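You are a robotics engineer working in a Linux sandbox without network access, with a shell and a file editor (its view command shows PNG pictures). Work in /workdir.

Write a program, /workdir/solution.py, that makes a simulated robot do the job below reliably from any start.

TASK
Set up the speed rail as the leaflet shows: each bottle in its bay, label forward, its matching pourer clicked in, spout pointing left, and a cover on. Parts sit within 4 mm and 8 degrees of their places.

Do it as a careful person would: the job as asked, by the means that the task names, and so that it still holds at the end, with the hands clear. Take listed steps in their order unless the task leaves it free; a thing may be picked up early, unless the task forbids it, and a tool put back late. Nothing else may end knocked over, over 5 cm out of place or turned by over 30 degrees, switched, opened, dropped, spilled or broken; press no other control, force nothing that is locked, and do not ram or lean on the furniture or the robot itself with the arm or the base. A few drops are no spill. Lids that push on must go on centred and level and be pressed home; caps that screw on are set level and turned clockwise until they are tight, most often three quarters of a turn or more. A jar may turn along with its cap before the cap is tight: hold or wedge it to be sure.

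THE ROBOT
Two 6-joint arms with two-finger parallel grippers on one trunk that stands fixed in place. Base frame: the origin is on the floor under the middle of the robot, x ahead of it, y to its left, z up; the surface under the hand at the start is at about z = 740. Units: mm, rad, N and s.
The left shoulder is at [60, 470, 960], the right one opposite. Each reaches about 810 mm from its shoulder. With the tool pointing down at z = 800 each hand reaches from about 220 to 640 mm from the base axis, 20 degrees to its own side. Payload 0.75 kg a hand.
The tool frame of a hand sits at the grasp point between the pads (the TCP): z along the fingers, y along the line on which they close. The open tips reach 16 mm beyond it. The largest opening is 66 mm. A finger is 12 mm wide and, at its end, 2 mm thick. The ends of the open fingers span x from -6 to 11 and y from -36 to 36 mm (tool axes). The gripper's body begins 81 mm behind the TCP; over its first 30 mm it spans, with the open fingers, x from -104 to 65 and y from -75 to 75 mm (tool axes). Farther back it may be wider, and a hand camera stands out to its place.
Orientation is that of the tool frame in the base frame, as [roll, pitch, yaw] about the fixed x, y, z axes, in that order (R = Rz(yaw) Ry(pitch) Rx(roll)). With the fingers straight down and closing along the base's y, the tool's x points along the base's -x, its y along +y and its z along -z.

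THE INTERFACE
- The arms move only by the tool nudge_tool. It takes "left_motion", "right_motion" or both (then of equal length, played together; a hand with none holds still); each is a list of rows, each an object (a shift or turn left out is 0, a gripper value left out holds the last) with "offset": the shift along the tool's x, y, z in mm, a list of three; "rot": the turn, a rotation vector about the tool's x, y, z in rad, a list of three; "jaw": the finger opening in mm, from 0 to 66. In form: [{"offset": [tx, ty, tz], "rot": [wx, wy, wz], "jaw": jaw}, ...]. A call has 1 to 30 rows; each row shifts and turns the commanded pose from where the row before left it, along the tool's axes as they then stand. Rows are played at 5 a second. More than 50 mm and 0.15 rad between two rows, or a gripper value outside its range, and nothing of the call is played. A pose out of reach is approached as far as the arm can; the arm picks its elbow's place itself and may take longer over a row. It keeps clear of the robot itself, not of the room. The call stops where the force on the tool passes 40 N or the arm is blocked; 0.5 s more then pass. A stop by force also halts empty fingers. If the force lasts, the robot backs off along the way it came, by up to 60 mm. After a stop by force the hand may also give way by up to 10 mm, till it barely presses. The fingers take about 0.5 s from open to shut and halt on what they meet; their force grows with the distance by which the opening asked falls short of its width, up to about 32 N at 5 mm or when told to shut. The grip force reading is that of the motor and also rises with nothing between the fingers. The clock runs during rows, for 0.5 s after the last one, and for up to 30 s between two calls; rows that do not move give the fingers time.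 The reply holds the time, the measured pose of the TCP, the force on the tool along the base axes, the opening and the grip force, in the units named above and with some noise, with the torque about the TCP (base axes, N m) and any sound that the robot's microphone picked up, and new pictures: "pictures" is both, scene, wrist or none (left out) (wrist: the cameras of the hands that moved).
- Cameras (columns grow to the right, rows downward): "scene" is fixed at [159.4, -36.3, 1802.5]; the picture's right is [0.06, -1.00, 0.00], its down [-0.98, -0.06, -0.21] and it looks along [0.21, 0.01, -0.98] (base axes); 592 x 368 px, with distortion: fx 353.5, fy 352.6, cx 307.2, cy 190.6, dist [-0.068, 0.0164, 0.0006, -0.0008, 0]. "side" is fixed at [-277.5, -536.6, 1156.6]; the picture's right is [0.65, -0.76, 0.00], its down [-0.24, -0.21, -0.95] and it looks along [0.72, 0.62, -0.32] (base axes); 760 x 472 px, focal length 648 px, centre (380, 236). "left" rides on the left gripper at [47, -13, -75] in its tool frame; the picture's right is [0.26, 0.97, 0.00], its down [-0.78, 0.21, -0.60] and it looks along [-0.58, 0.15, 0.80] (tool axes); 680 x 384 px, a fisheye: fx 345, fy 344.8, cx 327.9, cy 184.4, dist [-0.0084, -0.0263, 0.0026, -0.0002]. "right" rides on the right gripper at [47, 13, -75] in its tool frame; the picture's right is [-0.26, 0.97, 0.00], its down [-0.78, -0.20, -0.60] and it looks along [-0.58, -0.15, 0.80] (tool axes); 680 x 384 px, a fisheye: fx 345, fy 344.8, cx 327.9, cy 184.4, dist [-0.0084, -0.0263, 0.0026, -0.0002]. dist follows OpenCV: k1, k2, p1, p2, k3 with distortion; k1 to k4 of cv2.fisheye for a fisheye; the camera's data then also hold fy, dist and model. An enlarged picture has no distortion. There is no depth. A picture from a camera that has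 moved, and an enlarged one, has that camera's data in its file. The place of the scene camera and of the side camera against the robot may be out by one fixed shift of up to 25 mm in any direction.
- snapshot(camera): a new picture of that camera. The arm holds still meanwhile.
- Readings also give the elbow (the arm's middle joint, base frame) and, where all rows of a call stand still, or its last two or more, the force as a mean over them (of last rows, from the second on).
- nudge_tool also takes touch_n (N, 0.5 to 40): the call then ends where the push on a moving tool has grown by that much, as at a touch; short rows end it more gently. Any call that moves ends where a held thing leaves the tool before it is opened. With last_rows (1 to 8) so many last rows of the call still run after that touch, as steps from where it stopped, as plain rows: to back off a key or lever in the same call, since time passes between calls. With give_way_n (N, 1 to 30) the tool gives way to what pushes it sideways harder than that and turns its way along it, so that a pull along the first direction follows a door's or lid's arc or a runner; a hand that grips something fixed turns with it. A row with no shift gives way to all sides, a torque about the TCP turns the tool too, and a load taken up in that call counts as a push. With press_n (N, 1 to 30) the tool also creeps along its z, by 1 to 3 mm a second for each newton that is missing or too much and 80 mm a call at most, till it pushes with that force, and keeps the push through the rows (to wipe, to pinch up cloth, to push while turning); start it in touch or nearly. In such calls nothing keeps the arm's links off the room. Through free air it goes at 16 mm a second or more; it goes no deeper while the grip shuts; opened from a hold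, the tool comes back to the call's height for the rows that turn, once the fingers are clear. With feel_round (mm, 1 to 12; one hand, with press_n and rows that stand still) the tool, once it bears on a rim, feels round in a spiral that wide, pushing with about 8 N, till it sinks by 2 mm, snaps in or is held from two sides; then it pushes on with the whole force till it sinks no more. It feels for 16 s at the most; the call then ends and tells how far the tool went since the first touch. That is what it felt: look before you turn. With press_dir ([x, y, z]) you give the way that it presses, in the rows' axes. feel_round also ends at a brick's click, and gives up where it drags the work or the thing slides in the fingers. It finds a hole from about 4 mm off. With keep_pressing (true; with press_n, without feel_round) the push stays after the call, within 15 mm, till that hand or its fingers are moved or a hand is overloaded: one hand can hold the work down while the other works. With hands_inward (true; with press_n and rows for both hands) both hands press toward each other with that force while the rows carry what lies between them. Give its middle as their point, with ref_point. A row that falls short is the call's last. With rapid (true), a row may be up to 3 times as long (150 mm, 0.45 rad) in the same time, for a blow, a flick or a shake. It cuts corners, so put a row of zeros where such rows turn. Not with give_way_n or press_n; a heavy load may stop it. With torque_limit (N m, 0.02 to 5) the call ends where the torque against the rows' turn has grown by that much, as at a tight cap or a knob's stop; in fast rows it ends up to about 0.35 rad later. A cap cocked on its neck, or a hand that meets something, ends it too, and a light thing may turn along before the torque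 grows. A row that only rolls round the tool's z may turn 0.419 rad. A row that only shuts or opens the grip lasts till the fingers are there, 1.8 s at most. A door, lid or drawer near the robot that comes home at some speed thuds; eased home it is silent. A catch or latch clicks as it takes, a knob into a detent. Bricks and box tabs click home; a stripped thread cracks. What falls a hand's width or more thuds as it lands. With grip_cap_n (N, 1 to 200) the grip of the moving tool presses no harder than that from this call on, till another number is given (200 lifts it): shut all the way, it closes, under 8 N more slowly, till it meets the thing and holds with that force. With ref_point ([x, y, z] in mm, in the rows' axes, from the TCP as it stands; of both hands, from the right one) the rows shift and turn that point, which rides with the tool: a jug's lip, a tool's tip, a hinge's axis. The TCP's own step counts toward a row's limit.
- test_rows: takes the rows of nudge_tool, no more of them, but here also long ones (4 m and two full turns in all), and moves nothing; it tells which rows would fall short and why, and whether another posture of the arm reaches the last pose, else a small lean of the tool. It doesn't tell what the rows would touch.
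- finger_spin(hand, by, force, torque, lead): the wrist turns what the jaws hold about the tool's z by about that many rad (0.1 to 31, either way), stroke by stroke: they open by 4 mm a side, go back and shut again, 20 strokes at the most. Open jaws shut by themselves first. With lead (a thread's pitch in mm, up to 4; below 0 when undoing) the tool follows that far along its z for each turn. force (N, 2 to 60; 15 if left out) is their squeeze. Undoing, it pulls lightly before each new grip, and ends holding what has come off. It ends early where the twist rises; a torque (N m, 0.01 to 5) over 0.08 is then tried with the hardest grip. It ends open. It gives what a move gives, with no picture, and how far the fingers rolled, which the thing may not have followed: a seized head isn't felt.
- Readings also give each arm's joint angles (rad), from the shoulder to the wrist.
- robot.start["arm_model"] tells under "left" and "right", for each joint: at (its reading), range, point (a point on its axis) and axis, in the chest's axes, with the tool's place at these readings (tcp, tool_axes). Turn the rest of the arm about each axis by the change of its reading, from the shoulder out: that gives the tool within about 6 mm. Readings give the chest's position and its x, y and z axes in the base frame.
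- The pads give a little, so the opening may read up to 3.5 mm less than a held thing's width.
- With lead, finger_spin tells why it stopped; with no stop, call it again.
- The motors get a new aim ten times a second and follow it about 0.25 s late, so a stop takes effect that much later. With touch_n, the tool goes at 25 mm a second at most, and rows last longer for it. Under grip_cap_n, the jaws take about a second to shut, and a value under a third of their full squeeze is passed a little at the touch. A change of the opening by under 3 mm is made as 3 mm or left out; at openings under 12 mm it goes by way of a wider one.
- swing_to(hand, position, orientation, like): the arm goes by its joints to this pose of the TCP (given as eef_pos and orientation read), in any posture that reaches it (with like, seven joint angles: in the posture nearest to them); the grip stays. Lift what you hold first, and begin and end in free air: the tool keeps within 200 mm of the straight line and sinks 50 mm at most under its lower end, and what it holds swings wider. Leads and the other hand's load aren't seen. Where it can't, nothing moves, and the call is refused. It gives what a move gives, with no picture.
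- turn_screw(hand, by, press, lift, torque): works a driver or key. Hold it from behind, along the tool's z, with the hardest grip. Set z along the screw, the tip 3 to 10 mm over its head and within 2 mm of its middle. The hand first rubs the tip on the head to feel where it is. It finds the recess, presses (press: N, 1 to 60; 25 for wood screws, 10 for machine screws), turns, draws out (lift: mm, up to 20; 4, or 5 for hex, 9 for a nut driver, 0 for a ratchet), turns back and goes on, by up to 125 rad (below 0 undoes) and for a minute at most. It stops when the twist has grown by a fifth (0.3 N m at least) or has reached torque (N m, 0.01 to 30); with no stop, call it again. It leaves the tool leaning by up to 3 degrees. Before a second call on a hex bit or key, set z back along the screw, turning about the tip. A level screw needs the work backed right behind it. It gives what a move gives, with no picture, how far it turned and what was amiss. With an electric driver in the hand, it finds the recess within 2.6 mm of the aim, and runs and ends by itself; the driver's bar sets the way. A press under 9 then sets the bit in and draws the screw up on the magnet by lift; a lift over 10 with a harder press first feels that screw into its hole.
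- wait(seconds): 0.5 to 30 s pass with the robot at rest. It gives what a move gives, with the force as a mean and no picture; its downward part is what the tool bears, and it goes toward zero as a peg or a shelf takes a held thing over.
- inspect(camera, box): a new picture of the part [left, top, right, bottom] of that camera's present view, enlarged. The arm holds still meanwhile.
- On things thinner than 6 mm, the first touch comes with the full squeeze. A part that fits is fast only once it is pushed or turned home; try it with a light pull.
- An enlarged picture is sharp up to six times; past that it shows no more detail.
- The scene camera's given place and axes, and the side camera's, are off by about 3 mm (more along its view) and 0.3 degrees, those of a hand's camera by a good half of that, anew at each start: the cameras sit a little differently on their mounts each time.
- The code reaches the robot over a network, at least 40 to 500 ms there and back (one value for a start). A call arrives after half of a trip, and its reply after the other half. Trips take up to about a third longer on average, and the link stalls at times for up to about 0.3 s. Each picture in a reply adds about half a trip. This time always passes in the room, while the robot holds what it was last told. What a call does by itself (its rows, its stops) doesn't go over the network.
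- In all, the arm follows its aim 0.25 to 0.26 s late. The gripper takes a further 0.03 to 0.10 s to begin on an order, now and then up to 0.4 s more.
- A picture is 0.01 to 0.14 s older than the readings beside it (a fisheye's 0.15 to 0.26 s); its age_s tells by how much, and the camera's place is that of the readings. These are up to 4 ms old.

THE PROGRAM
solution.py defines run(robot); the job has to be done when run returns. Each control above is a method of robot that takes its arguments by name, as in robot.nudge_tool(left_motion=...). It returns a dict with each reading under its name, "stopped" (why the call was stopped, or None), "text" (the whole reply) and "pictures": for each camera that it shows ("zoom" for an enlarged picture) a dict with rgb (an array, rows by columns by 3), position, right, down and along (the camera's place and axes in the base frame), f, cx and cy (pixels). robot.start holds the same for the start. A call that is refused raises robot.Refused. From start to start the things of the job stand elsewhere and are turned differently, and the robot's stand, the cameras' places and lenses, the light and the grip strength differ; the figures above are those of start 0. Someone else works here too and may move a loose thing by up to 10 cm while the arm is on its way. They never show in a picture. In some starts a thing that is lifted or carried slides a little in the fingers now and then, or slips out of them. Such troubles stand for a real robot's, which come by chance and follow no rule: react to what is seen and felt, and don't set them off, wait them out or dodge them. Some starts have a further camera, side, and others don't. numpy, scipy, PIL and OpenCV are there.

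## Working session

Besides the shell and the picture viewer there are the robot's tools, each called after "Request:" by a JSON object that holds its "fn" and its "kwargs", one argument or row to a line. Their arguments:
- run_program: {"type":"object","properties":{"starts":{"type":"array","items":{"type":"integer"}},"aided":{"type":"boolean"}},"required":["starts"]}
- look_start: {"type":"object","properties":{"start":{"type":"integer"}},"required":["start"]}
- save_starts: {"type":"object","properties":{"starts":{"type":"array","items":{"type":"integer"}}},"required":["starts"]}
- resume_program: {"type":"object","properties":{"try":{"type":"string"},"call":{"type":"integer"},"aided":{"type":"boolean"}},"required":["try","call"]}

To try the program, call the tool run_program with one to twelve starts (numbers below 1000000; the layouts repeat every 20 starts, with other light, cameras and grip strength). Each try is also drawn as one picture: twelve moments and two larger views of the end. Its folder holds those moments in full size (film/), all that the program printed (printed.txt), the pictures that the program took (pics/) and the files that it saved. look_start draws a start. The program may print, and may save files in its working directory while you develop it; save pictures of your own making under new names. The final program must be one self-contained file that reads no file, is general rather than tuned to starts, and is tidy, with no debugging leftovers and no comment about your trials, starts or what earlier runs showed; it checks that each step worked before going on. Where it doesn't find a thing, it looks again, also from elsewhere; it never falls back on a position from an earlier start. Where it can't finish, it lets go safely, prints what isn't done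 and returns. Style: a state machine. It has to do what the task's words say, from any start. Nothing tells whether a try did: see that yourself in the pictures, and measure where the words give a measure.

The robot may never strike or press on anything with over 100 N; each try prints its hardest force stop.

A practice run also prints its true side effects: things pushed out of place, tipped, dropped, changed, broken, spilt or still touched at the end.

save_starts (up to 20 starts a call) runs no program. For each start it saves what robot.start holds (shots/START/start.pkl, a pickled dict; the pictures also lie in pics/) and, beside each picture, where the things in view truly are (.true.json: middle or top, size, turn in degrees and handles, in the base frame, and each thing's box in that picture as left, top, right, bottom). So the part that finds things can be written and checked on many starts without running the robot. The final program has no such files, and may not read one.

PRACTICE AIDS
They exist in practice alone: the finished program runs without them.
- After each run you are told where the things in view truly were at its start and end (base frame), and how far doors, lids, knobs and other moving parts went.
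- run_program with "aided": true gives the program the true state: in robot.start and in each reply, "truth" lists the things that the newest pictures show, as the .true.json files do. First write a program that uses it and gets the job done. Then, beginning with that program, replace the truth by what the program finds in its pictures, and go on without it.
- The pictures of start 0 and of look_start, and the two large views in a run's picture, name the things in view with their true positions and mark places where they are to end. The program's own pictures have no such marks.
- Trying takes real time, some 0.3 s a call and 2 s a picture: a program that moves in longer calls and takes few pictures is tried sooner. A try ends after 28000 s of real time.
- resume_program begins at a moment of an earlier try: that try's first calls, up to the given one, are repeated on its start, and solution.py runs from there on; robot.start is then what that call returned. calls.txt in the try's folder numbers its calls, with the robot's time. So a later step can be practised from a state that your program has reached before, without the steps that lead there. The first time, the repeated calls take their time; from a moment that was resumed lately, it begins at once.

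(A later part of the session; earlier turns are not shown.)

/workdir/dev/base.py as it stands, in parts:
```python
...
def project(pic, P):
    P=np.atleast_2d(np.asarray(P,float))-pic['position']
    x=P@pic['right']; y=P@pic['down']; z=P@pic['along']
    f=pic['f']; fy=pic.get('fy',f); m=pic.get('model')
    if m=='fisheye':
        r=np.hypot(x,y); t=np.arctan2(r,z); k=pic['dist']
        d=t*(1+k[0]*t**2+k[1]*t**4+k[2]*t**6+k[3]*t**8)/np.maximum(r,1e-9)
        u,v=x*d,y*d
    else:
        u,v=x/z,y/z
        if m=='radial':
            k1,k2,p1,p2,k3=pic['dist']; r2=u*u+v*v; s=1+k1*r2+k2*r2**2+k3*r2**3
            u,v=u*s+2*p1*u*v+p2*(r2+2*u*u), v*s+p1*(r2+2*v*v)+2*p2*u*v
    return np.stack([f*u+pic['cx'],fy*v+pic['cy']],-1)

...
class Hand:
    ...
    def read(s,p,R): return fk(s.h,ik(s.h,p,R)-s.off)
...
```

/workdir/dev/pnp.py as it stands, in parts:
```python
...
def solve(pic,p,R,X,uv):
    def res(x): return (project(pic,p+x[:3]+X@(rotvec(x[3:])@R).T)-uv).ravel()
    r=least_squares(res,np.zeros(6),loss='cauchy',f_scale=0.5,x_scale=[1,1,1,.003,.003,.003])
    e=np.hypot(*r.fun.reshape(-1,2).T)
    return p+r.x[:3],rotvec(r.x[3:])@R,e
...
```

View /workdir/dev/a.png

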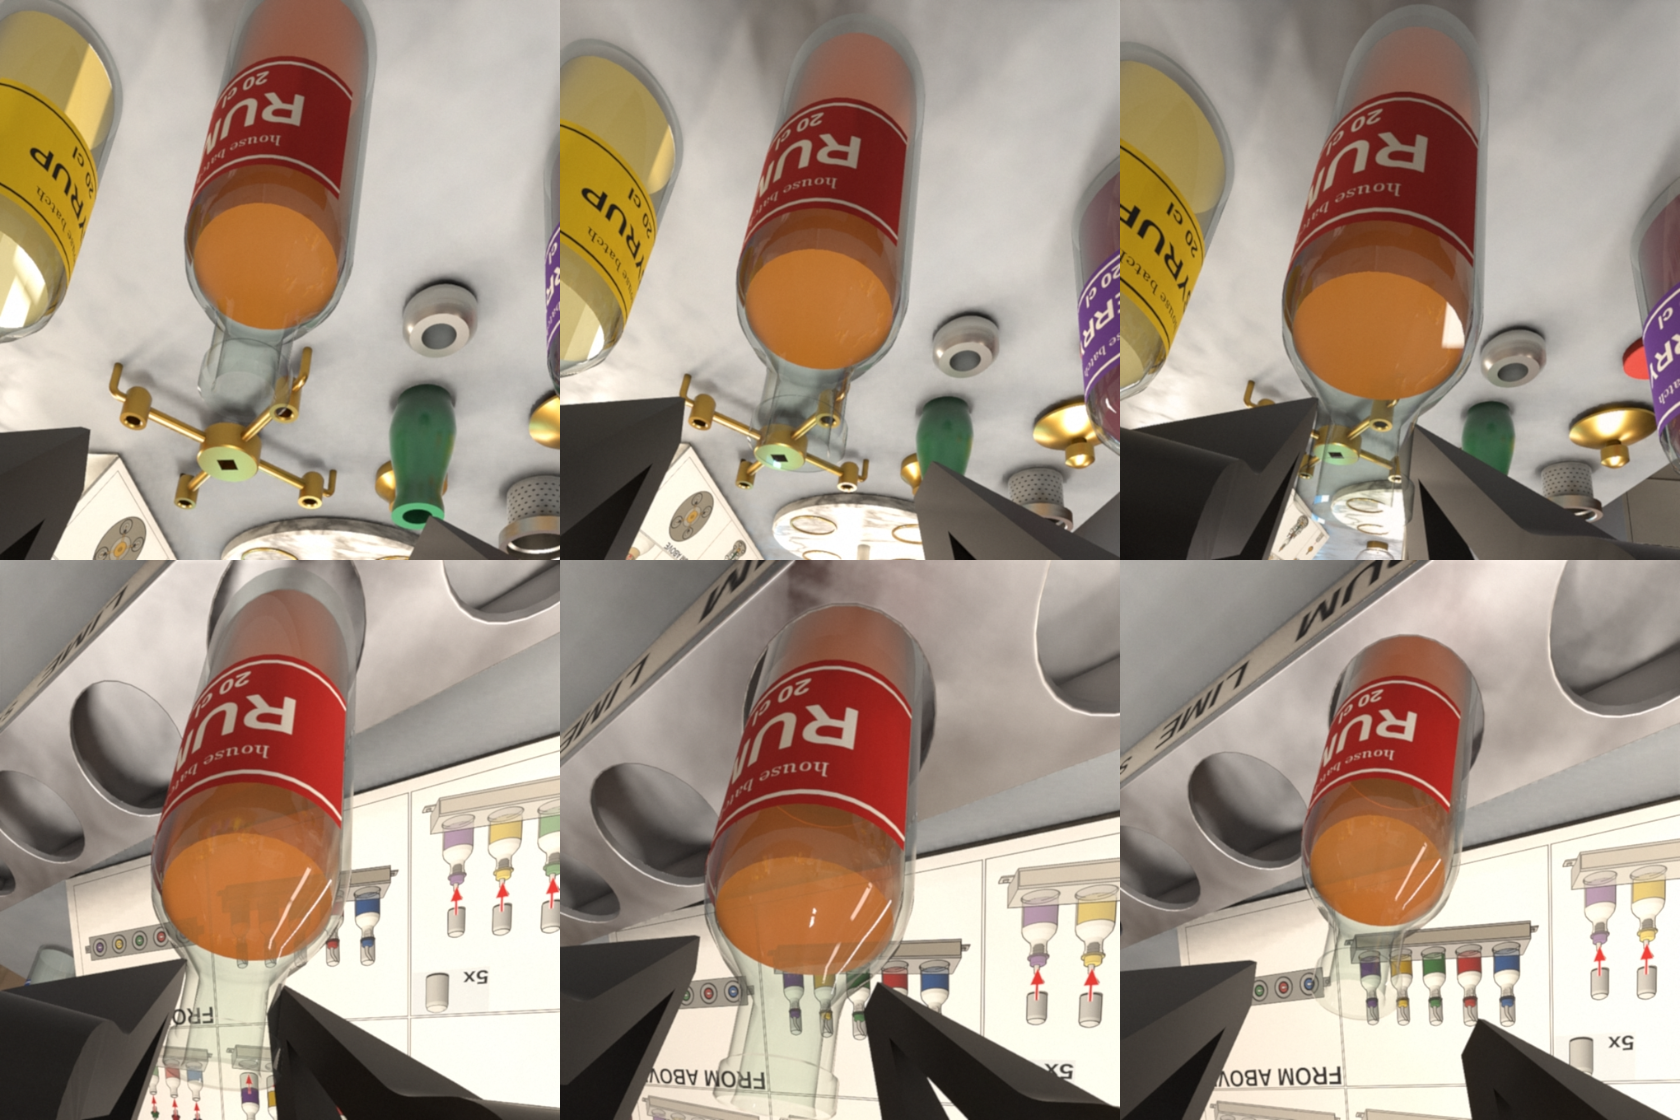

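```bash
mkdir -p /workdir/src; cd /workdir; cat > src/10_geometry.py <<'E'
import itertools
import math

import cv2
import numpy as np
from scipy.optimize import linear_sum_assignment
from scipy.spatial.transform import Rotation

rad = math.radians
UP = np.array([0.0, 0.0, 1.0])


# ------------------------------------------------------------------ geometry

def turn(vector):
    """Rotation matrix of a rotation vector."""
    return cv2.Rodrigues(np.asarray(vector, float))[0]


def turn_vector(matrix):
    return Rotation.from_matrix(matrix).as_rotvec()


def about_y(angle):
    c, s = math.cos(angle), math.sin(angle)
    return np.array([[c, 0, s], [0, 1, 0], [-s, 0, c]])


def about_z(angle):
    c, s = math.cos(angle), math.sin(angle)
    return np.array([[c, -s, 0], [s, c, 0], [0, 0, 1]])


def wrap(angle):
    return (angle + math.pi) % math.tau - math.pi


def norm(vectors):
    return np.linalg.norm(vectors, axis=-1)


def unit(vectors):
    return vectors / np.maximum(norm(vectors), 1e-9)[..., None]


def radial(angles):
    """Level unit vectors at these headings."""
    return np.stack([np.cos(angles), np.sin(angles), np.zeros_like(angles)], -1)


class Pose:
    """A place p and axes R (as columns)."""

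    def __init__(self, p=(0, 0, 0), R=np.eye(3)):
        self.p = np.array(p, float)
        self.R = R

    def __call__(self, points):
        return np.asarray(points, float) @ self.R.T + self.p

    def __matmul__(self, other):
        return Pose(self(other.p), self.R @ other.R)

    def inverse(self):
        return Pose(-self.R.T @ self.p, self.R.T)

    def shifted(self, by):
        return Pose(self.p + by, self.R)

    def varied(self, twist):
        """Shifted by twist[:3] and turned about its own place by twist[3:], in the outer axes."""
        return Pose(self.p + twist[:3], turn(twist[3:]) @ self.R)

    def since(self, other):
        """The twist that leads from the other pose to this one."""
        return np.r_[self.p - other.p, turn_vector(self.R @ other.R.T)]

    @property
    def heading(self):
        return math.atan2(self.R[1, 0] - self.R[0, 1], self.R[0, 0] + self.R[1, 1])

    @property
    def tilt(self):
        return math.acos(min(1.0, self.R[2, 2]))


def upright(p, heading=0.0):
    return Pose(p, about_z(heading))
E
cat > src/20_vision.py <<'E'


# -------------------------------------------------------------------- vision

class Outline:
    """Edges of a part as samples in its own frame.

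    A sample has a point and a tangent; `bulge` moves it sideways as the camera sees it (the
    outline of something round); it shows only where `facing` points at the camera; `shade`
    is +1 where it gets brighter across the edge, -1 where darker and 0 where that is open.
    """

    def __init__(self):
        self.points, self.tangents, self.facing = (np.zeros((0, 3)) for _ in range(3))
        self.bulge, self.shade = np.zeros(0), np.zeros(0)
        self.tags = np.zeros(0, str)

    def add(self, tag, points, tangents, bulge=0.0, facing=(0, 0, 0), shade=0):
        n = len(points)
        self.points = np.r_[self.points, points]
        self.tangents = np.r_[self.tangents, np.broadcast_to(unit(tangents), (n, 3))]
        self.facing = np.r_[self.facing, np.broadcast_to(facing, (n, 3))]
        self.bulge = np.r_[self.bulge, np.broadcast_to(bulge, n)]
        self.shade = np.r_[self.shade, np.full(n, shade)]
        self.tags = np.r_[self.tags, np.full(n, tag)]
        return self

    def ring(self, tag, radius, z, n=36, facing=(0, 0), span=math.pi, centre=(0, 0), **more):
        """A level circle or arc; facing gives the outward and the upward part."""
        angles = ((np.arange(n) + 0.5) / n * 2 - 1) * span
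        out = radial(angles)
        return self.add(tag, radius * out + [*centre, z], radial(angles + math.pi / 2),
                        facing=facing[0] * out + facing[1] * UP, **more)

    def line(self, tag, a, b, n=8, **more):
        a, b = np.array(a, float), np.array(b, float)
        return self.add(tag, a + np.outer((np.arange(n) + 0.5) / n, b - a), b - a, **more)

    def tube(self, tag, a, b, radius_a, radius_b, n=8, shade=0):
        """Both flanks of a round rod."""
        radii = radius_a + (np.arange(n) + 0.5) / n * (radius_b - radius_a)
        self.line(tag, a, b, n, bulge=radii, shade=shade)
        return self.line(tag, b, a, n, bulge=radii[::-1], shade=shade)

    def only(self, *tags):
        part = Outline()
        keep = np.isin(self.tags, tags)
        for name, values in vars(self).items():
            setattr(part, name, values[keep])
        return part


class View:
    """An enlarged (so distortion-free) picture with the pose of its camera."""

    BINS = 8

    def __init__(self, picture, correction=Pose()):
        self.image = cv2.GaussianBlur(picture["rgb"].astype(np.float32), (0, 0), 0.9)
        self.size = np.array(self.image.shape[1::-1])
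        self.focal = picture["f"]
        self.centre = np.array([picture["cx"], picture["cy"]]) - 0.5
        axes = np.array([picture["right"], picture["down"], picture["along"]], float).T
        self.given = Pose(picture["position"], Rotation.from_matrix(axes).as_matrix())
        self.camera = correction @ self.given
        self.free = np.ones(self.image.shape[:2], np.uint8)
        self.edge_maps = {}

    def project(self, points):
        local = (points - self.camera.p) @ self.camera.R
        return self.focal * local[..., :2] / np.maximum(local[..., 2:], 1.0) + self.centre

    def scale(self, point):
        """Pixels to the millimetre at a point."""
        return self.focal / max((point - self.camera.p) @ self.camera.R[:, 2], 30.0)

    def mask(self, points, margin=3):
        """Leave out what the hull of these points covers."""
        points = points[(points - self.camera.p) @ self.camera.R[:, 2] > 10]
        if len(points) > 2:
            hull = cv2.convexHull(self.project(points).round().astype(np.int32))
            cv2.fillConvexPoly(self.free, hull, 0)
            cv2.polylines(self.free, [hull], True, 0, 2 * margin)

    def shows(self, pixels):
        inside = ((pixels > 2) & (pixels < self.size - 3)).all(-1)
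        at = np.clip(pixels, 0, self.size - 1).astype(int)
        return inside & (self.free[at[..., 1], at[..., 0]] > 0)

    def sample(self, pixels):
        grid = pixels.reshape(len(pixels), -1, 2).astype(np.float32)
        colours = cv2.remap(self.image, grid, None, cv2.INTER_LINEAR, borderMode=cv2.BORDER_REPLICATE)
        return colours.reshape(pixels.shape[:-1] + (3,))

    def edge_points(self, outline, pose):
        """Where the samples lie in the room, their normals in the picture, and which face us."""
        points, tangents = pose(outline.points), outline.tangents @ pose.R.T
        across = np.cross(points - self.camera.p, tangents)
        sine = np.clip(outline.bulge / np.maximum(norm(across), 1.0), -0.8, 0.8)
        points = points + unit(across) * (outline.bulge / np.sqrt(1 - sine ** 2))[:, None]
        sight = unit(points - self.camera.p)
        normals = unit(np.cross(sight, tangents) @ self.camera.R[:, :2])
        facing = ((outline.facing @ pose.R.T) * sight).sum(1) <= 0.0
        return points, normals, facing & (np.abs((sight * tangents).sum(1)) < 0.99)

    def trace(self, outline, pose):
        points, normals, facing = self.edge_points(outline, pose)
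        pixels = self.project(points)
        return pixels, normals, facing & self.shows(pixels)

    def edges(self, pixels, normals, reach, shade):
        """The edges met across each sample: their distances in pixels and strengths (0 to 1)."""
        steps = np.arange(-math.ceil(reach) - 2, math.ceil(reach) + 3.0)
        lines = pixels[:, None] + steps[:, None] * normals[:, None]
        along = 1.5 * normals[:, None, ::-1] * [1, -1]
        before, middle, after = (self.sample(lines + k * along) for k in (-1, 0, 1))
        profile = (before + middle + after) / 3
        slope = (profile[:, 2:] - profile[:, :-2]) / 2
        size = norm(slope)
        low, peak, high = size[:, :-2], size[:, 1:-1], size[:, 2:]
        askew = norm(after - before)[:, 2:-2] / 3
        found = (peak > low) & (peak >= high) & (peak > 1.5 * askew) & self.shows(lines[:, 2:-2])
        found &= slope[:, 1:-1].sum(-1) * shade[:, None] >= 0
        where = steps[2:-2] + np.clip((high - low) / np.maximum(4 * peak - 2 * low - 2 * high, 1e-6), -0.5, 0.5)
        return where, found * peak ** 2 / (peak ** 2 + 3.0 ** 2)

    def edge_map(self, slack):
        """For each direction, how far an edge within `slack` pixels stands out from its surroundings."""
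        slack = max(1, round(slack))
        if slack not in self.edge_maps:
            gx, gy = (cv2.Sobel(self.image, -1, *order) / 8 for order in ((1, 0), (0, 1)))
            xx, xy, yy = (gx * gx).sum(2), (gx * gy).sum(2), (gy * gy).sum(2)
            disc = cv2.getStructuringElement(cv2.MORPH_ELLIPSE, (2 * slack + 1,) * 2)
            maps = []
            for angle in np.arange(self.BINS) * math.pi / self.BINS:
                c, s = math.cos(angle), math.sin(angle)
                power = c * c * xx + 2 * c * s * xy + s * s * yy
                layer = cv2.dilate((power / (xx + yy + 1e-3)) ** 4 * power / (power + 3.0 ** 2), disc)
                layer = cv2.GaussianBlur(layer, (0, 0), slack / 2)
                maps.append(layer - cv2.blur(layer, (12 * slack + 1,) * 2))
            self.edge_maps[slack] = np.array(maps)
        return self.edge_maps[slack]


def search(view, outline, pose, shifts, step):
    """How well the outline matches at each of these shifts of the pose, which lie `step` mm apart."""
    maps = view.edge_map(0.6 * step * view.scale(pose.p + shifts.mean(0)))
    scores = np.zeros(len(shifts))
    blocks = np.unique(np.round(shifts / 50), axis=0, return_inverse=True)[1].ravel()
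    for block in range(blocks.max() + 1):
        these = shifts[blocks == block]
        middle = these.mean(0)
        points, normals, facing = view.edge_points(outline, pose.shifted(middle))
        bins = np.round(np.arctan2(normals[facing, 1], normals[facing, 0]) / math.pi * view.BINS).astype(int)
        pixels = view.project(points[facing] + (these - middle)[:, None])
        at = np.clip(pixels + 0.5, 0, view.size - 1).astype(int)
        shown = view.shows(pixels)
        total = (maps[bins % view.BINS, at[..., 1], at[..., 0]] * shown).sum(1)
        scores[blocks == block] = total / np.maximum(shown.sum(1), 0.7 * facing.sum() + 1)
    return scores


def level_grid(reach, step):
    ticks = np.arange(-round(reach / step), round(reach / step) + 1) * step
    grid = np.array([(x, y, 0.0) for x in ticks for y in ticks])
    return grid[norm(grid) <= reach + 0.5 * step]


class Match:
    """An outline fitted to a picture: its pose, how firmly that is fixed, and which samples met an edge."""

    def __init__(self, pose, firmness, tags, met):
        self.pose, self.firmness, self.tags, self.met = pose, firmness, tags, met

    def support(self, *tags):
        met = self.met[np.isin(self.tags, tags)] if tags else self.met
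        return met.sum() / max(len(met), 5)


def fit(view, outline, pose, spread, reach=3.0, expected=None):
    """Fit the outline to the edges within `reach` mm.

    `spread` is the doubt about the expected pose, as six standard deviations or a covariance.
    """
    expected = expected or pose
    spread = np.asarray(spread, float)
    prior = np.linalg.inv(spread) if spread.ndim == 2 else np.diag(spread ** -2.0)
    probes = np.diag([0.1] * 3 + [0.001] * 3)
    scale = view.scale(pose.p)
    finest = max(0.8, 0.22 * scale)
    widths = np.geomspace(max(reach * scale / 2, finest), finest, 4)
    for width in [*widths, finest]:
        pixels, normals, shown = view.trace(outline, pose)
        if shown.sum() < 6:
            return Match(pose, np.zeros((6, 6)), outline.tags[:0], np.zeros(0))
        slopes = np.array([((view.trace(outline, pose.varied(probe))[0] - pixels) * normals).sum(1) / probe.sum()
                           for probe in probes]).T[shown]
        where, strength = view.edges(pixels[shown], normals[shown], 3 * width, outline.shade[shown])
        twist, off = np.zeros(6), pose.since(expected)
        for _ in range(6):
            weights = strength * np.exp(-0.5 * ((where - (slopes @ twist)[:, None]) / width) ** 2)
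            total = weights.sum(1)
            met = total / (total + 0.15)
            aims = (weights * where).sum(1) / np.maximum(total, 1e-9)
            weighted = slopes.T * met / width ** 2
            twist = np.linalg.solve(weighted @ slopes + prior, weighted @ aims - prior @ off)
        pose = pose.varied(twist)
    return Match(pose, weighted @ slopes, outline.tags[shown], np.minimum(total, 1.0))
E
cat > dev/lib.py <<'E'
import glob, pickle, json, sys
sys.path.insert(0,'/workdir/dev')
import base as B
from plot import grid, plot
for _f in sorted(glob.glob('/workdir/src/[0-9]*.py')): exec(compile(open(_f).read(),_f,'exec'))
np.set_printoptions(precision=2, suppress=True, linewidth=200)
def draw(view,outline,pose,im=None,S=1,col=(0,255,255)):
    if im is None: im=cv2.resize(np.clip(view.image,0,255).astype(np.uint8),None,fx=S,fy=S,interpolation=cv2.INTER_CUBIC)
    px,n,ok=view.trace(outline,pose)
    for p in px[ok]: cv2.circle(im,tuple(((p+.5)*S*8-4).astype(int).tolist()),8,col,-1,cv2.LINE_AA,3)
    return im
def crop(view,im,P,half,size=400,S=1):
    u,v=(view.project(np.array(P,float))+.5)*S; h=half*view.scale(np.array(P,float))*S
    M=np.array([[size/2/h,0,size/2-u*size/2/h],[0,size/2/h,size/2-v*size/2/h]])
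    return cv2.warpAffine(im,M,(size,size),flags=cv2.INTER_CUBIC)
def shapefit(make,dims,obs,reach=(2,1,.5,.3,.3,.3),sd=None):
    """obs: list of (view,pose,spread); fits dims and poses together"""
    names=list(dims); x=np.array([dims[k] for k in names],float); x0=x.copy(); poses=[o[1] for o in obs]; n=len(x)
    sd=np.array([(sd or {}).get(k,2.) for k in names])
    for w in reach:
        H=np.zeros((n+6*len(obs),)*2); g=np.zeros(len(H)); H[:n,:n]=np.diag(sd**-2.); g[:n]=(x0-x)/sd**2
        O=make(**dict(zip(names,x))); Os=[make(**dict(zip(names,x+.01*e))) for e in np.eye(n)]; mets=[]
        for i,(v,p0,sp) in enumerate(obs):
            p=poses[i]; px,nn,ok=v.trace(O,p); width=max(w*v.scale(p.p)/1.5,.7)
            J=np.zeros((len(px),len(H)))
            for k,o in enumerate(Os): J[:,k]=((v.trace(o,p)[0]-px)*nn).sum(1)/.01
            for k,e in enumerate(np.diag([.1]*3+[.001]*3)): J[:,n+6*i+k]=((v.trace(O,p.varied(e))[0]-px)*nn).sum(1)/e.sum()
            J=J[ok]; wh,st=v.edges(px[ok],nn[ok],3*width,O.shade[ok]); W=st*np.exp(-.5*(wh/width)**2); t=W.sum(1); m=t/(t+.15); a=(W*wh).sum(1)/np.maximum(t,1e-9)
            H+=(J.T*m)@J/width**2; g+=(J.T*m)@a/width**2
            s=slice(n+6*i,n+6*i+6); H[s,s]+=np.diag(np.array(sp)**-2.); g[s]-=p.since(p0)/np.array(sp)**2
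            mets.append({k:round(float(np.minimum(t,1)[O.tags[ok]==k].mean()),2) for k in dict.fromkeys(O.tags[ok].tolist())})
        d=np.linalg.solve(H,g); x=x+d[:n]; poses=[p.varied(d[n+6*i:n+6*i+6]) for i,p in enumerate(poses)]
    return dict(zip(names,x.round(2).tolist())),poses,mets
def oldlog(run): return pickle.load(open(f'/workdir/runs/{run}/log.pkl','rb'))
E
cat > dev/t.py <<'E'
exec(open('/workdir/dev/lib.py').read())
st,log=oldlog('007_start0')
V=[View(o['true']) for n,t,k,o in log if n=='inspect' and k['camera']=='left']
# unrolled surface + side profile
ims=[]
for v,c in ((V[1],[413.5,364,740]),(V[8],[463,126.5,744])):
    e=v.camera.p-c; a=math.atan2(e[1],e[0]); u=radial(np.array(a+math.pi/2))
    us,zs=np.meshgrid(np.arange(-45,45,.25),np.arange(175,-25,-.25))
    im=v.sample(v.project(np.array(c)+us[...,None]*u+zs[...,None]*UP)).astype(np.uint8)
    th,zs=np.meshgrid(a+np.radians(np.arange(-90,90,.5)),np.arange(175,-25,-.25))
    im2=v.sample(v.project(np.array(c)+28.2*radial(th)+zs[...,None]*UP)).astype(np.uint8)
    for I in (im,im2):
        for z in range(-20,175,10): y=int((175-z)*4); cv2.line(I,(0,y),(12,y),(0,255,255)); cv2.putText(I,str(z),(14,y+4),0,.4,(0,255,255))
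        for x in range(20,360,40): cv2.line(I,(x,0),(x,12),(0,255,255))
    ims+=[im,im2]; print(np.degrees(a))
grid(ims,4,rgb=True)
E
python dev/t.py
```

```text
-104.35718669858358
143.5883830589169
```

View /workdir/dev/a.png

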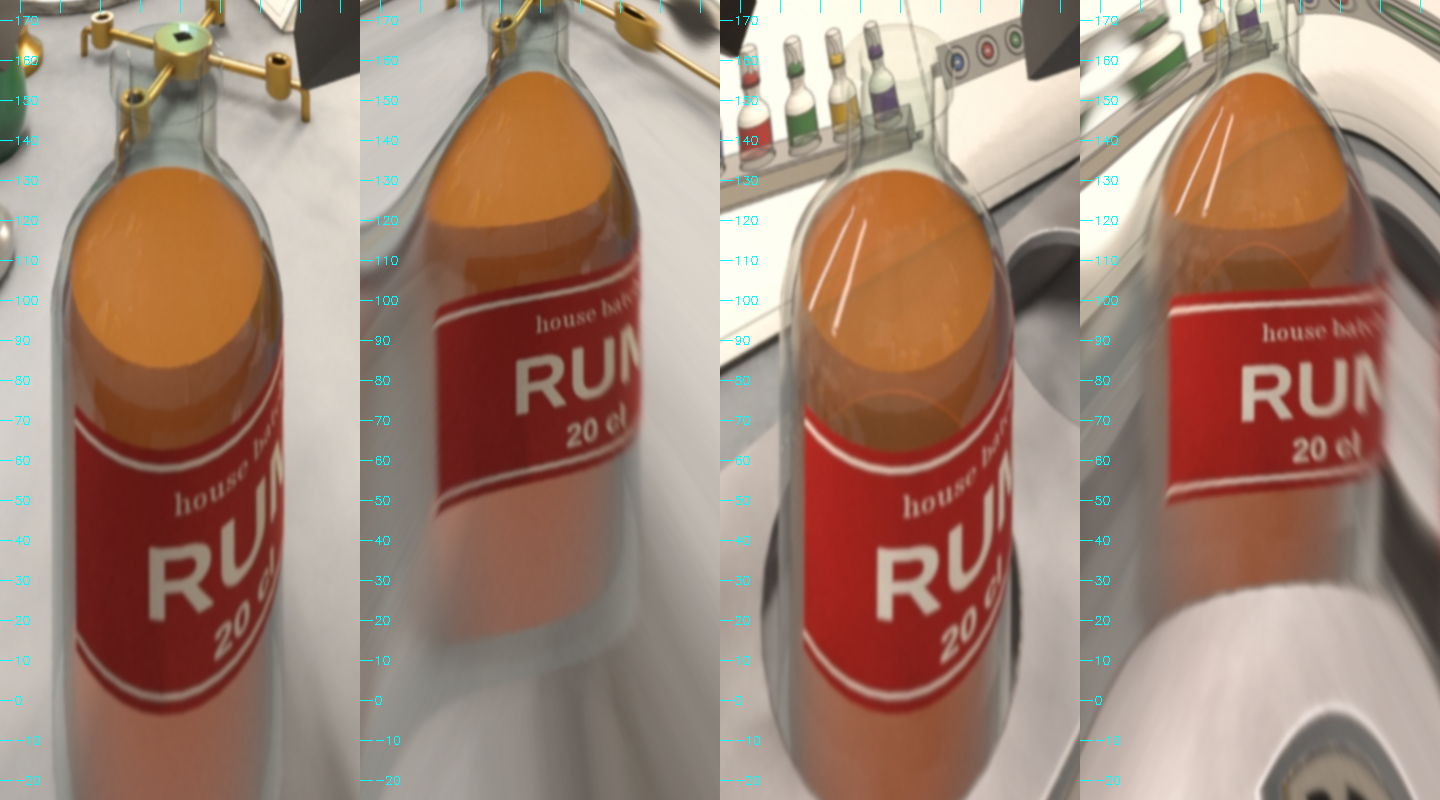

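```bash
cd /workdir; cat > dev/t.py <<'E'
exec(open('/workdir/dev/lib.py').read())
import time
def rail(L=215,W=40,r=30.5,H=43):
    o=Outline()
    for k in range(-2,3): o.ring('hole',r,0,28,centre=(0,85*k))
    c=[(W,-L,0),(W,L,0),(-W,L,0),(-W,-L,0)]
    for i in range(4): o.line('top',c[i],c[(i+1)%4],30 if i%2==0 else 8)
    o.line('foot',(-W,-L,-H),(-W,L,-H),20,facing=(-1,0,0))
    return o
O=rail(); ims=[]; obs=[]
for s in range(10):
    st,log=oldlog(f'012_start{s}')
    V=[View(o['pictures']['zoom']) for n,t,k,o in log if n=='inspect']; v=V[5]
    t=time.time(); g=level_grid(160,5); best=(0,)
    for a in range(-10,11,2):
        sc=search(v,O.only('hole','top'),upright([500,0,783],rad(a)),g,5); i=sc.argmax()
        if sc[i]>best[0]: best=(sc[i],upright(g[i]+[500,0,783],rad(a)))
    m=fit(v,O.only('hole','top'),best[1],[20,20,20,.006,.006,.05],8)
    print(s,round(best[0],2),m.pose.p,np.degrees(turn_vector(m.pose.R)),round(m.support('hole'),2),round(m.support('top'),2),round(time.time()-t,1))
    ims.append(draw(v,O,m.pose)); obs.append((v,m.pose,[20,20,20,.006,.006,.05]))
grid(ims[:6],3,rgb=True)
d,p,m=shapefit(rail,dict(L=215,W=40,r=30.5,H=43),obs); print(d,m[:3])
E
python dev/t.py
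```

```text
0 0.37 [451.17  48.71 785.88] [-0.24  0.53 -0.03] 0.75 0.93 0.6
1 0.37 [551.78 -68.23 780.41] [ 0.1   0.07 -0.  ] 0.87 0.87 0.7
2 0.44 [505.21 -23.52 777.61] [0.22 0.36 0.37] 0.77 0.78 0.7
3 0.38 [472.82 124.66 780.88] [-0.21  0.38  0.04] 0.78 0.94 0.7
4 0.4 [563.32  78.86 784.92] [-0.11 -0.09  0.27] 0.63 0.92 0.6
5 0.37 [509.12  10.36 781.27] [0.16 0.54 0.1 ] 0.68 0.93 0.6
6 0.39 [457.63  29.18 782.64] [ 0.01  0.25 -0.05] 0.78 0.91 0.6
7 0.42 [463.28  94.94 781.3 ] [-0.22  0.24 -0.06] 0.71 0.96 0.6
8 0.4 [458.49  -0.92 778.63] [-0.2   0.22 -0.04] 0.73 0.93 0.6
9 0.38 [524.45  44.34 783.8 ] [-0.05  0.26 -0.29] 0.73 0.9 0.7
{'L': 214.89, 'W': 39.73, 'r': 31.08, 'H': 42.62} [{'hole': 0.92, 'top': 0.89, 'foot': 0.76}, {'hole': 0.85, 'top': 0.87, 'foot': 0.83}, {'hole': 0.69, 'top': 0.91, 'foot': 0.51}]
```

View /workdir/dev/a.png

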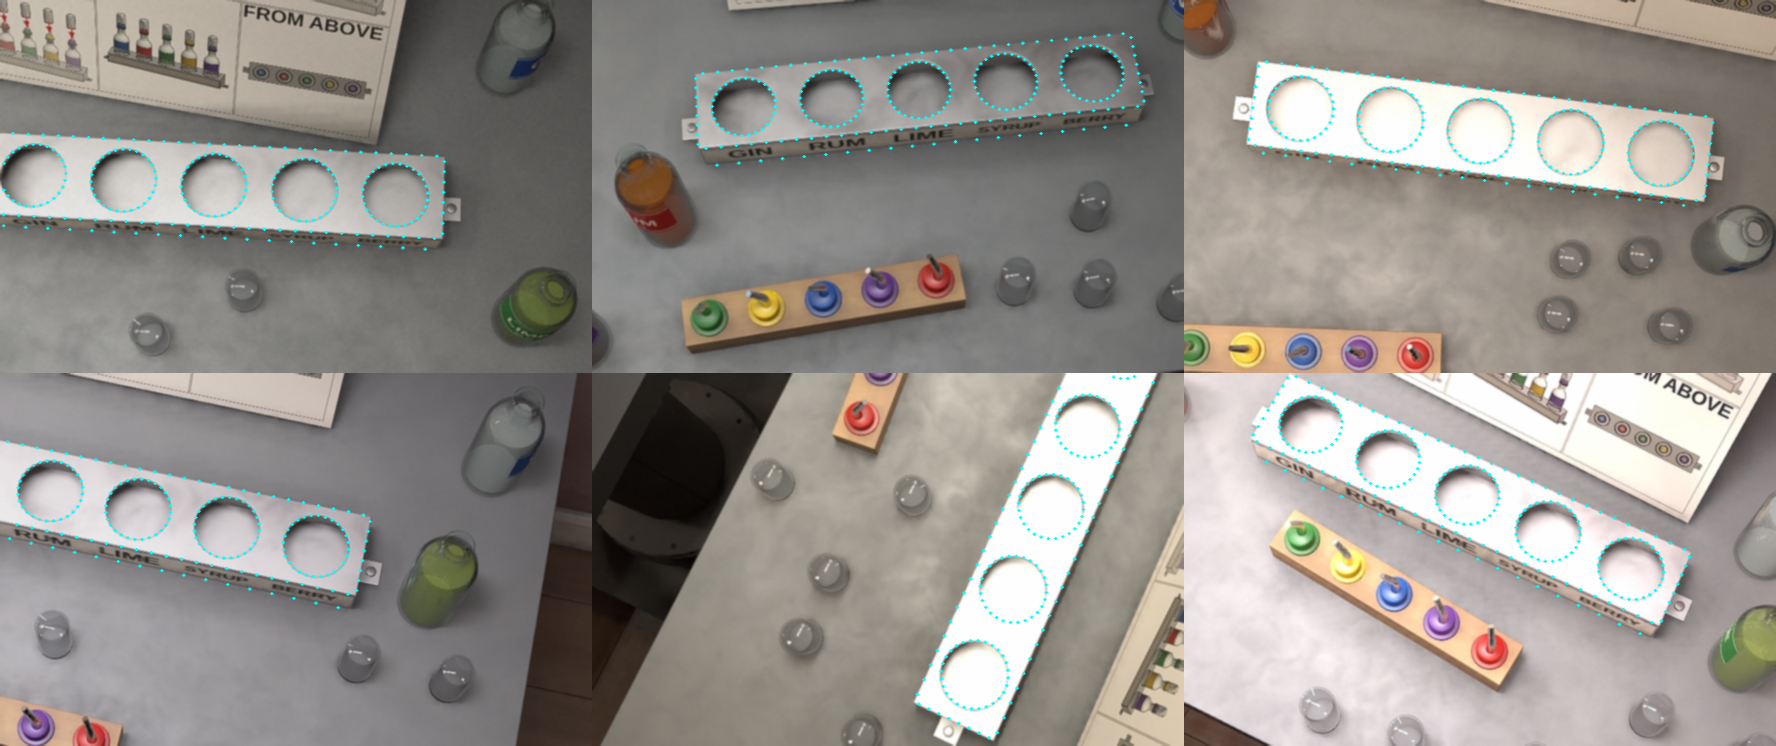

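```bash
cd /workdir; cat > src/30_arm.py <<'E'


# ---------------------------------------------------------------------- arms

UPPER_ARM = np.array([59.55, 0.0, 300.0])
FOREARM, HAND = 300.0, 199.7
JOINT_RANGE = np.array([[-3.054, 3.054], [-1.815, 1.221], [0.035, 3.107],
                        [-3.054, 3.054], [-1.832, 2.199], [-3.054, 3.054]])
JOINT_STIFFNESS = np.array([43.0, 265.0, 227.0, 10.4, 37.0, 10.4])   # N m / rad
OPEN = 66


class Trouble(Exception):
    """A step did not work."""


class Blocked(Trouble):
    """The arm stopped short."""


def tool_axes(heading, lean):
    """Fingers down and leaning towards the heading, with the camera on the near side."""
    return about_z(heading) @ about_y(-lean) @ np.diag([-1.0, 1.0, -1.0])


def stance(pose):
    """Heading and lean of a tool pose."""
    heading = math.atan2(-pose.R[0, 1], pose.R[1, 1])
    return heading, math.atan2(pose.R[:, 2] @ radial(heading), -pose.R[2, 2])


def between(a, b, share):
    return a.varied(share * b.since(a))


def finger_points(opening):
    """Points on the two fingers, in the tool's frame."""
    points = []
    for z in (15.5, 10, 4, -3, -10, -18, -26, -34, -42, -50, -60, -72):
        back, front, inner, outer = (np.interp(z, (-72, -50, -30, 15.5), edge) for edge in (
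            (-15, -25, -18, -2), (24, 32, 25, 8), (4.5, 4.5, 3, 0), (26, 26, 20, 2)))
        for x in np.linspace(back, front, 2 + int((front - back) / 9)):
            points += [(x, inner, z), (x, (inner + outer) / 2, z), (x, outer, z)]
    points = np.array(points) + [0, opening / 2, 0]
    return points, points * [1, -1, 1]


def zoom_box(centre, half, size):
    """A box of these half sides round the centre, pushed inside a picture of this size."""
    half = np.floor(half * min(1.0, *(size / 2 / half)))
    centre = np.clip(np.round(centre), half, size - half)
    return [int(value) for value in (*(centre - half), *(centre + half))]


class Arm:
    """One arm: its kinematics, the errors of its readings and camera, and its moves."""

    def __init__(self, robot, name):
        self.robot, self.name = robot, name
        self.side = 1 if name == "left" else -1
        self.shoulder = np.array([60.0, 470.0 * self.side, 960.0])
        self.errors = np.zeros(12)   # six joint offsets, then a twist of the camera's mount
        self.lag = np.zeros(6)       # added to the joints' aims against friction and sag
        self.take(robot.start)
        self.aim = self.reading
        self.lens = robot.start["pictures"][name]
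        axes = np.array([self.lens[key] for key in ("right", "down", "along")]).T
        self.mount = self.reading.inverse() @ Pose(self.lens["position"], axes)

    # kinematics

    def chain(self, q):
        """The tool's pose, and a point on each joint's axis with that axis."""
        spin = -self.side
        waist = about_z(spin * q[0])
        upper = waist @ about_y(q[1])
        fore = upper @ about_y(q[2])
        rolled = fore @ about_z(spin * q[3])
        bent = rolled @ about_y(q[4])
        elbow = self.shoulder + upper @ UPPER_ARM
        wrist = elbow + FOREARM * fore[:, 2]
        points = np.array([self.shoulder, self.shoulder, elbow, wrist, wrist, wrist])
        axes = np.array([spin * UP, waist[:, 1], waist[:, 1], spin * fore[:, 2], rolled[:, 1], spin * bent[:, 2]])
        return Pose(wrist + HAND * bent[:, 2], bent @ about_z(spin * q[5])), points, axes

    def jacobian(self, q, point):
        _, points, axes = self.chain(q)
        return np.r_[np.cross(axes, point - points).T, axes.T]

    def solve(self, pose):
        """The joint angles for a tool pose, or None."""
        x, y, z = pose.p - HAND * pose.R[:, 2] - self.shoulder
        upper, kink = math.hypot(*UPPER_ARM), math.atan2(UPPER_ARM[0], UPPER_ARM[2])
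        cosine = (x * x + y * y + z * z - upper ** 2 - FOREARM ** 2) / (2 * upper * FOREARM)
        if abs(cosine) > 1:
            return None
        waist, elbow = math.atan2(y, x), math.acos(cosine)
        fore = math.atan2(math.hypot(x, y), z) - math.atan2(FOREARM * math.sin(elbow), upper + FOREARM * cosine) + elbow
        wrist = (about_z(waist) @ about_y(fore)).T @ pose.R
        spin = -self.side
        return np.array([spin * waist, fore - elbow - kink, elbow + kink, spin * math.atan2(wrist[1, 2], wrist[0, 2]),
                         math.acos(max(-1.0, min(1.0, wrist[2, 2]))), spin * math.atan2(wrist[2, 1], -wrist[2, 0])])

    def leeway(self, q):
        """How far (rad) the joints stay from their ends, a straight elbow and a straight wrist."""
        if q is None:
            return -1.0
        read = q - self.errors[:6]
        return min((read - JOINT_RANGE[:, 0]).min(), (JOINT_RANGE[:, 1] - read).min(),
                   read[2] - 0.35, read[4] - 0.15, 1.8 - abs(read[3]))

    def camera(self, q, errors):
        """Where the camera truly is at the joint readings q."""
        return self.chain(q + errors[:6])[0] @ self.mount.varied(errors[6:])

    # readings

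    def take(self, reply):
        read = {key[len(self.name) + 1:]: value for key, value in reply.items() if key.startswith(self.name + "_")}
        self.reading = Pose(read["eef_pos"], Rotation.from_euler("xyz", read["orientation"]).as_matrix())
        self.force = np.array(read["contact_force"])
        self.opening, self.squeeze = read["gripper_width"], read["grasp_force"]
        self.text = reply["text"]
        q = np.delete(read["joint angles"], 2)
        weights = np.array([1, 1, 1, 200, 200, 200])   # the pose reads finer than the angles do
        system = np.r_[self.jacobian(q, self.reading.p) * weights[:, None], 100 * np.eye(6)]
        misfit = np.r_[self.reading.since(self.chain(q)[0]) * weights, np.zeros(6)]
        self.q_read = q + np.linalg.lstsq(system, misfit, rcond=None)[0]

    @property
    def q(self):
        return self.q_read + self.errors[:6]

    @property
    def pose(self):
        return self.chain(self.q)[0]

    def look(self, point, radius):
        """An enlarged picture of a ball round the point, with the fingers masked."""
        camera = self.camera(self.q_read, self.errors)
        x, y, z = local = camera.inverse()(point)
        pixel = self.lens["f"] * math.atan2(math.hypot(x, y), z) * unit(local[:2]) + [self.lens["cx"], self.lens["cy"]]
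        half = max(40.0, self.lens["f"] * math.atan2(radius, norm(local)))
        box = zoom_box(pixel, np.full(2, half), np.array(self.lens["rgb"].shape[1::-1]))
        picture = self.robot.inspect(camera=self.name, box=box)["pictures"]["zoom"]
        view = View(picture, camera @ (self.chain(self.q_read)[0] @ self.mount).inverse())
        for finger in finger_points(self.opening):
            view.mask(self.pose(finger), 1.5 * view.scale(self.pose.p))
        return view

    # moves

    def order(self, pose, push=None):
        """The pose to ask for so that the tool gets to this one, and pushes there with this force."""
        q = self.solve(pose)
        if q is None:
            raise Blocked("out of reach")
        if push is not None:
            force, point = push
            q = q + force @ self.jacobian(q, point)[:3] / 1000 / JOINT_STIFFNESS
        return self.chain(q - self.errors[:6] + self.lag)[0]

    def rows(self, orders):
        """Rows from the present aim through the orders, and the aim after each."""
        rows, aims, aim = [], [], self.aim
        for order in orders:
            step = order.since(aim)
            count = max(1, math.ceil(max(norm(step[:3]) / 48, norm(step[3:]) / 0.145)))
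            for _ in range(count):
                rows.append({"offset": (step[:3] / count @ aim.R).tolist(), "rot": (step[3:] / count @ aim.R).tolist()})
                aim = aim.varied(step / count)
                aims.append(aim)
        return rows, aims

    def send(self, rows, aim, **options):
        reply = self.robot.nudge_tool(**{self.name + "_motion": rows}, **options)
        self.take(reply)
        self.aim = aim
        if reply["stopped"] or "out of reach" in self.text:
            self.aim, self.lag = self.reading, np.zeros(6)
            raise Blocked(reply["stopped"] or "the arm fell short")

    def follow(self, poses, jaw=None, push=None, **options):
        """Move through the tool poses, a row for each."""
        rows, aims = self.rows([self.order(pose, push) for pose in poses])
        if jaw is not None:
            rows[0]["jaw"] = jaw
        for first in range(0, len(rows), 30):
            self.send(rows[first:first + 30], aims[first:first + 30][-1], **options)

    def glide(self, goal, step=10.0, start=None, **options):
        """Move straight to the goal at about `step` mm a row."""
        start = start or self.pose
        way = goal.since(start)
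        count = max(1, math.ceil(max(norm(way[:3]), 300 * norm(way[3:])) / step))
        self.follow([between(start, goal, (k + 1) / count) for k in range(count)], **options)

    def learn_lag(self, goal, gain=1.0):
        self.lag = np.clip(self.lag + gain * (self.solve(goal) - self.q), -0.035, 0.035)

    def settle(self, goal, within=1.0, tries=4):
        """Work off what friction leaves between the tool and the goal."""
        for _ in range(tries):
            if norm((self.pose.p - goal.p) * [1, 1, 0.5]) < within:
                return
            self.learn_lag(goal, 0.8)
            self.follow([goal])

    def rest(self, rows=1):
        self.send([{}] * rows, self.aim)

    def grip(self, opening, force=200):
        self.send([{"jaw": opening}, {}, {}], self.aim, grip_cap_n=force)

    def swing(self, order):
        """Go by the joints to a pose as the arm reads it; this also makes the aim known exactly."""
        q = self.solve(order)
        self.take(self.robot.swing_to(hand=self.name, position=order.p.tolist(), like=np.insert(q, 2, 0).tolist(),
                                      orientation=Rotation.from_matrix(order.R).as_euler("xyz").tolist()))
        self.aim, self.lag = order, np.zeros(6)
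E
cat > src/25_parts.py <<'E'


# --------------------------------------------------------------------- parts

TABLE = 740.0
RAIL_TOP, BAY_FLOOR, BAY_PITCH = 783.0, 744.0, 85.0


def rail_outline():
    """The rail's top plate, from its middle."""
    outline = Outline()
    for bay in range(-2, 3):
        outline.ring("hole", 31.0, 0, 28, centre=(0, BAY_PITCH * bay))
    corners = [(40, -215, 0), (40, 215, 0), (-40, 215, 0), (-40, -215, 0)]
    for k, count in enumerate((30, 10, 30, 10)):
        outline.line("side" if count > 10 else "end", corners[k], corners[(k + 1) % 4], count)
    return outline


RAIL = rail_outline()
E
cat > dev/rec.py <<'E'


import pickle, time
class Rec:
    """dev: logs every call"""
    def __init__(s, robot):
        s._r=robot; s.start=robot.start; s.Refused=robot.Refused; s.log=[]; s.f=open('out.txt','w'); s.tag=''; s.extra=[]
    def __getattr__(s,name):
        def call(**k):
            o=getattr(s._r,name)(**k); s.last=o
            s.log.append((name,s.tag,k,o)); return o
        return call
    def say(s,*a): print(*a,file=s.f,flush=True)
    def save(s): pickle.dump((s.start,s.log,s.extra),open('log.pkl','wb'))
np.set_printoptions(precision=2, suppress=True, linewidth=200)
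E
cat > dev/e11.py <<'E'
def scene_look(robot,point,radius):
    pic=robot.start['pictures']['scene']; size=np.array(pic['rgb'].shape[1::-1]); v=View(pic)
    px=v.project(np.array(point,float)); h=radius*v.scale(np.array(point,float))
    return View(robot.inspect(camera='scene',box=zoom_box(px,h*size/size[1],size))['pictures']['zoom'])
def viewpoint(arm,point,heading,lean,dist,pitch=rad(14)):
    R=tool_axes(heading,lean); d=arm.mount.R@[0,-math.sin(pitch),math.cos(pitch)]
    return Pose(point-R@(arm.mount.p+dist*d),R)
def run(robot):
    robot=Rec(robot); arms=[Arm(robot,n) for n in ('left','right')]
    try:
        def park(a):
            a.glide(Pose([330,a.side*330,1120],tool_axes(0,0)),40); a.swing(Pose([170,a.side*700,1120],tool_axes(a.side*1.1,0)))
        for a in arms: park(a); robot.say(a.pose.since(a.aim))
        v=scene_look(robot,[520,20,783],330); g=level_grid(220,6); best=(0,)
        for a in range(-10,11,2):
            sc=search(v,RAIL,upright([520,20,783],rad(a)),g,6); i=sc.argmax()
            if sc[i]>best[0]: best=(sc[i],upright(g[i]+[520,20,783],rad(a)))
        v=scene_look(robot,best[1].p,230); m=fit(v,RAIL,best[1],[20,20,20,.006,.006,.05],10); rail=m.pose; robot.say('rail',rail.p,best[0],m.support())
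        for a in arms:
            a.swing(Pose([330,a.side*330,1120],tool_axes(0,0)))
            for (y,h,l) in ((130,0,0),(130,-50,5),(0,-70,20),(-100,-50,25),(-60,-10,20),(60,30,15),(150,45,0),(150,-10,28),(100,-95,10)):
                P=rail([0,a.side*y,0]); goal=viewpoint(a,P,rad(h*a.side),rad(l),300); lw=a.leeway(a.solve(goal))
                robot.say(a.name,y,h,l,goal.p,round(lw,2))
                if lw<0.03: continue
                a.glide(goal,35); a.rest(); robot.tag='rail'; v=a.look(P,300); robot.extra.append((a.name,a.q_read,len(robot.log)-1,a.opening)); robot.tag=''
            park(a)
    finally: robot.save()
E
cat > dev/mk.sh <<'E'
#!/bin/bash
cd /workdir; cat src/[0-9]*.py dev/rec.py "$@" > solution.py
E
chmod +x dev/mk.sh; dev/mk.sh dev/e11.py; python -c "import solution"
```

```text
(no output)
```

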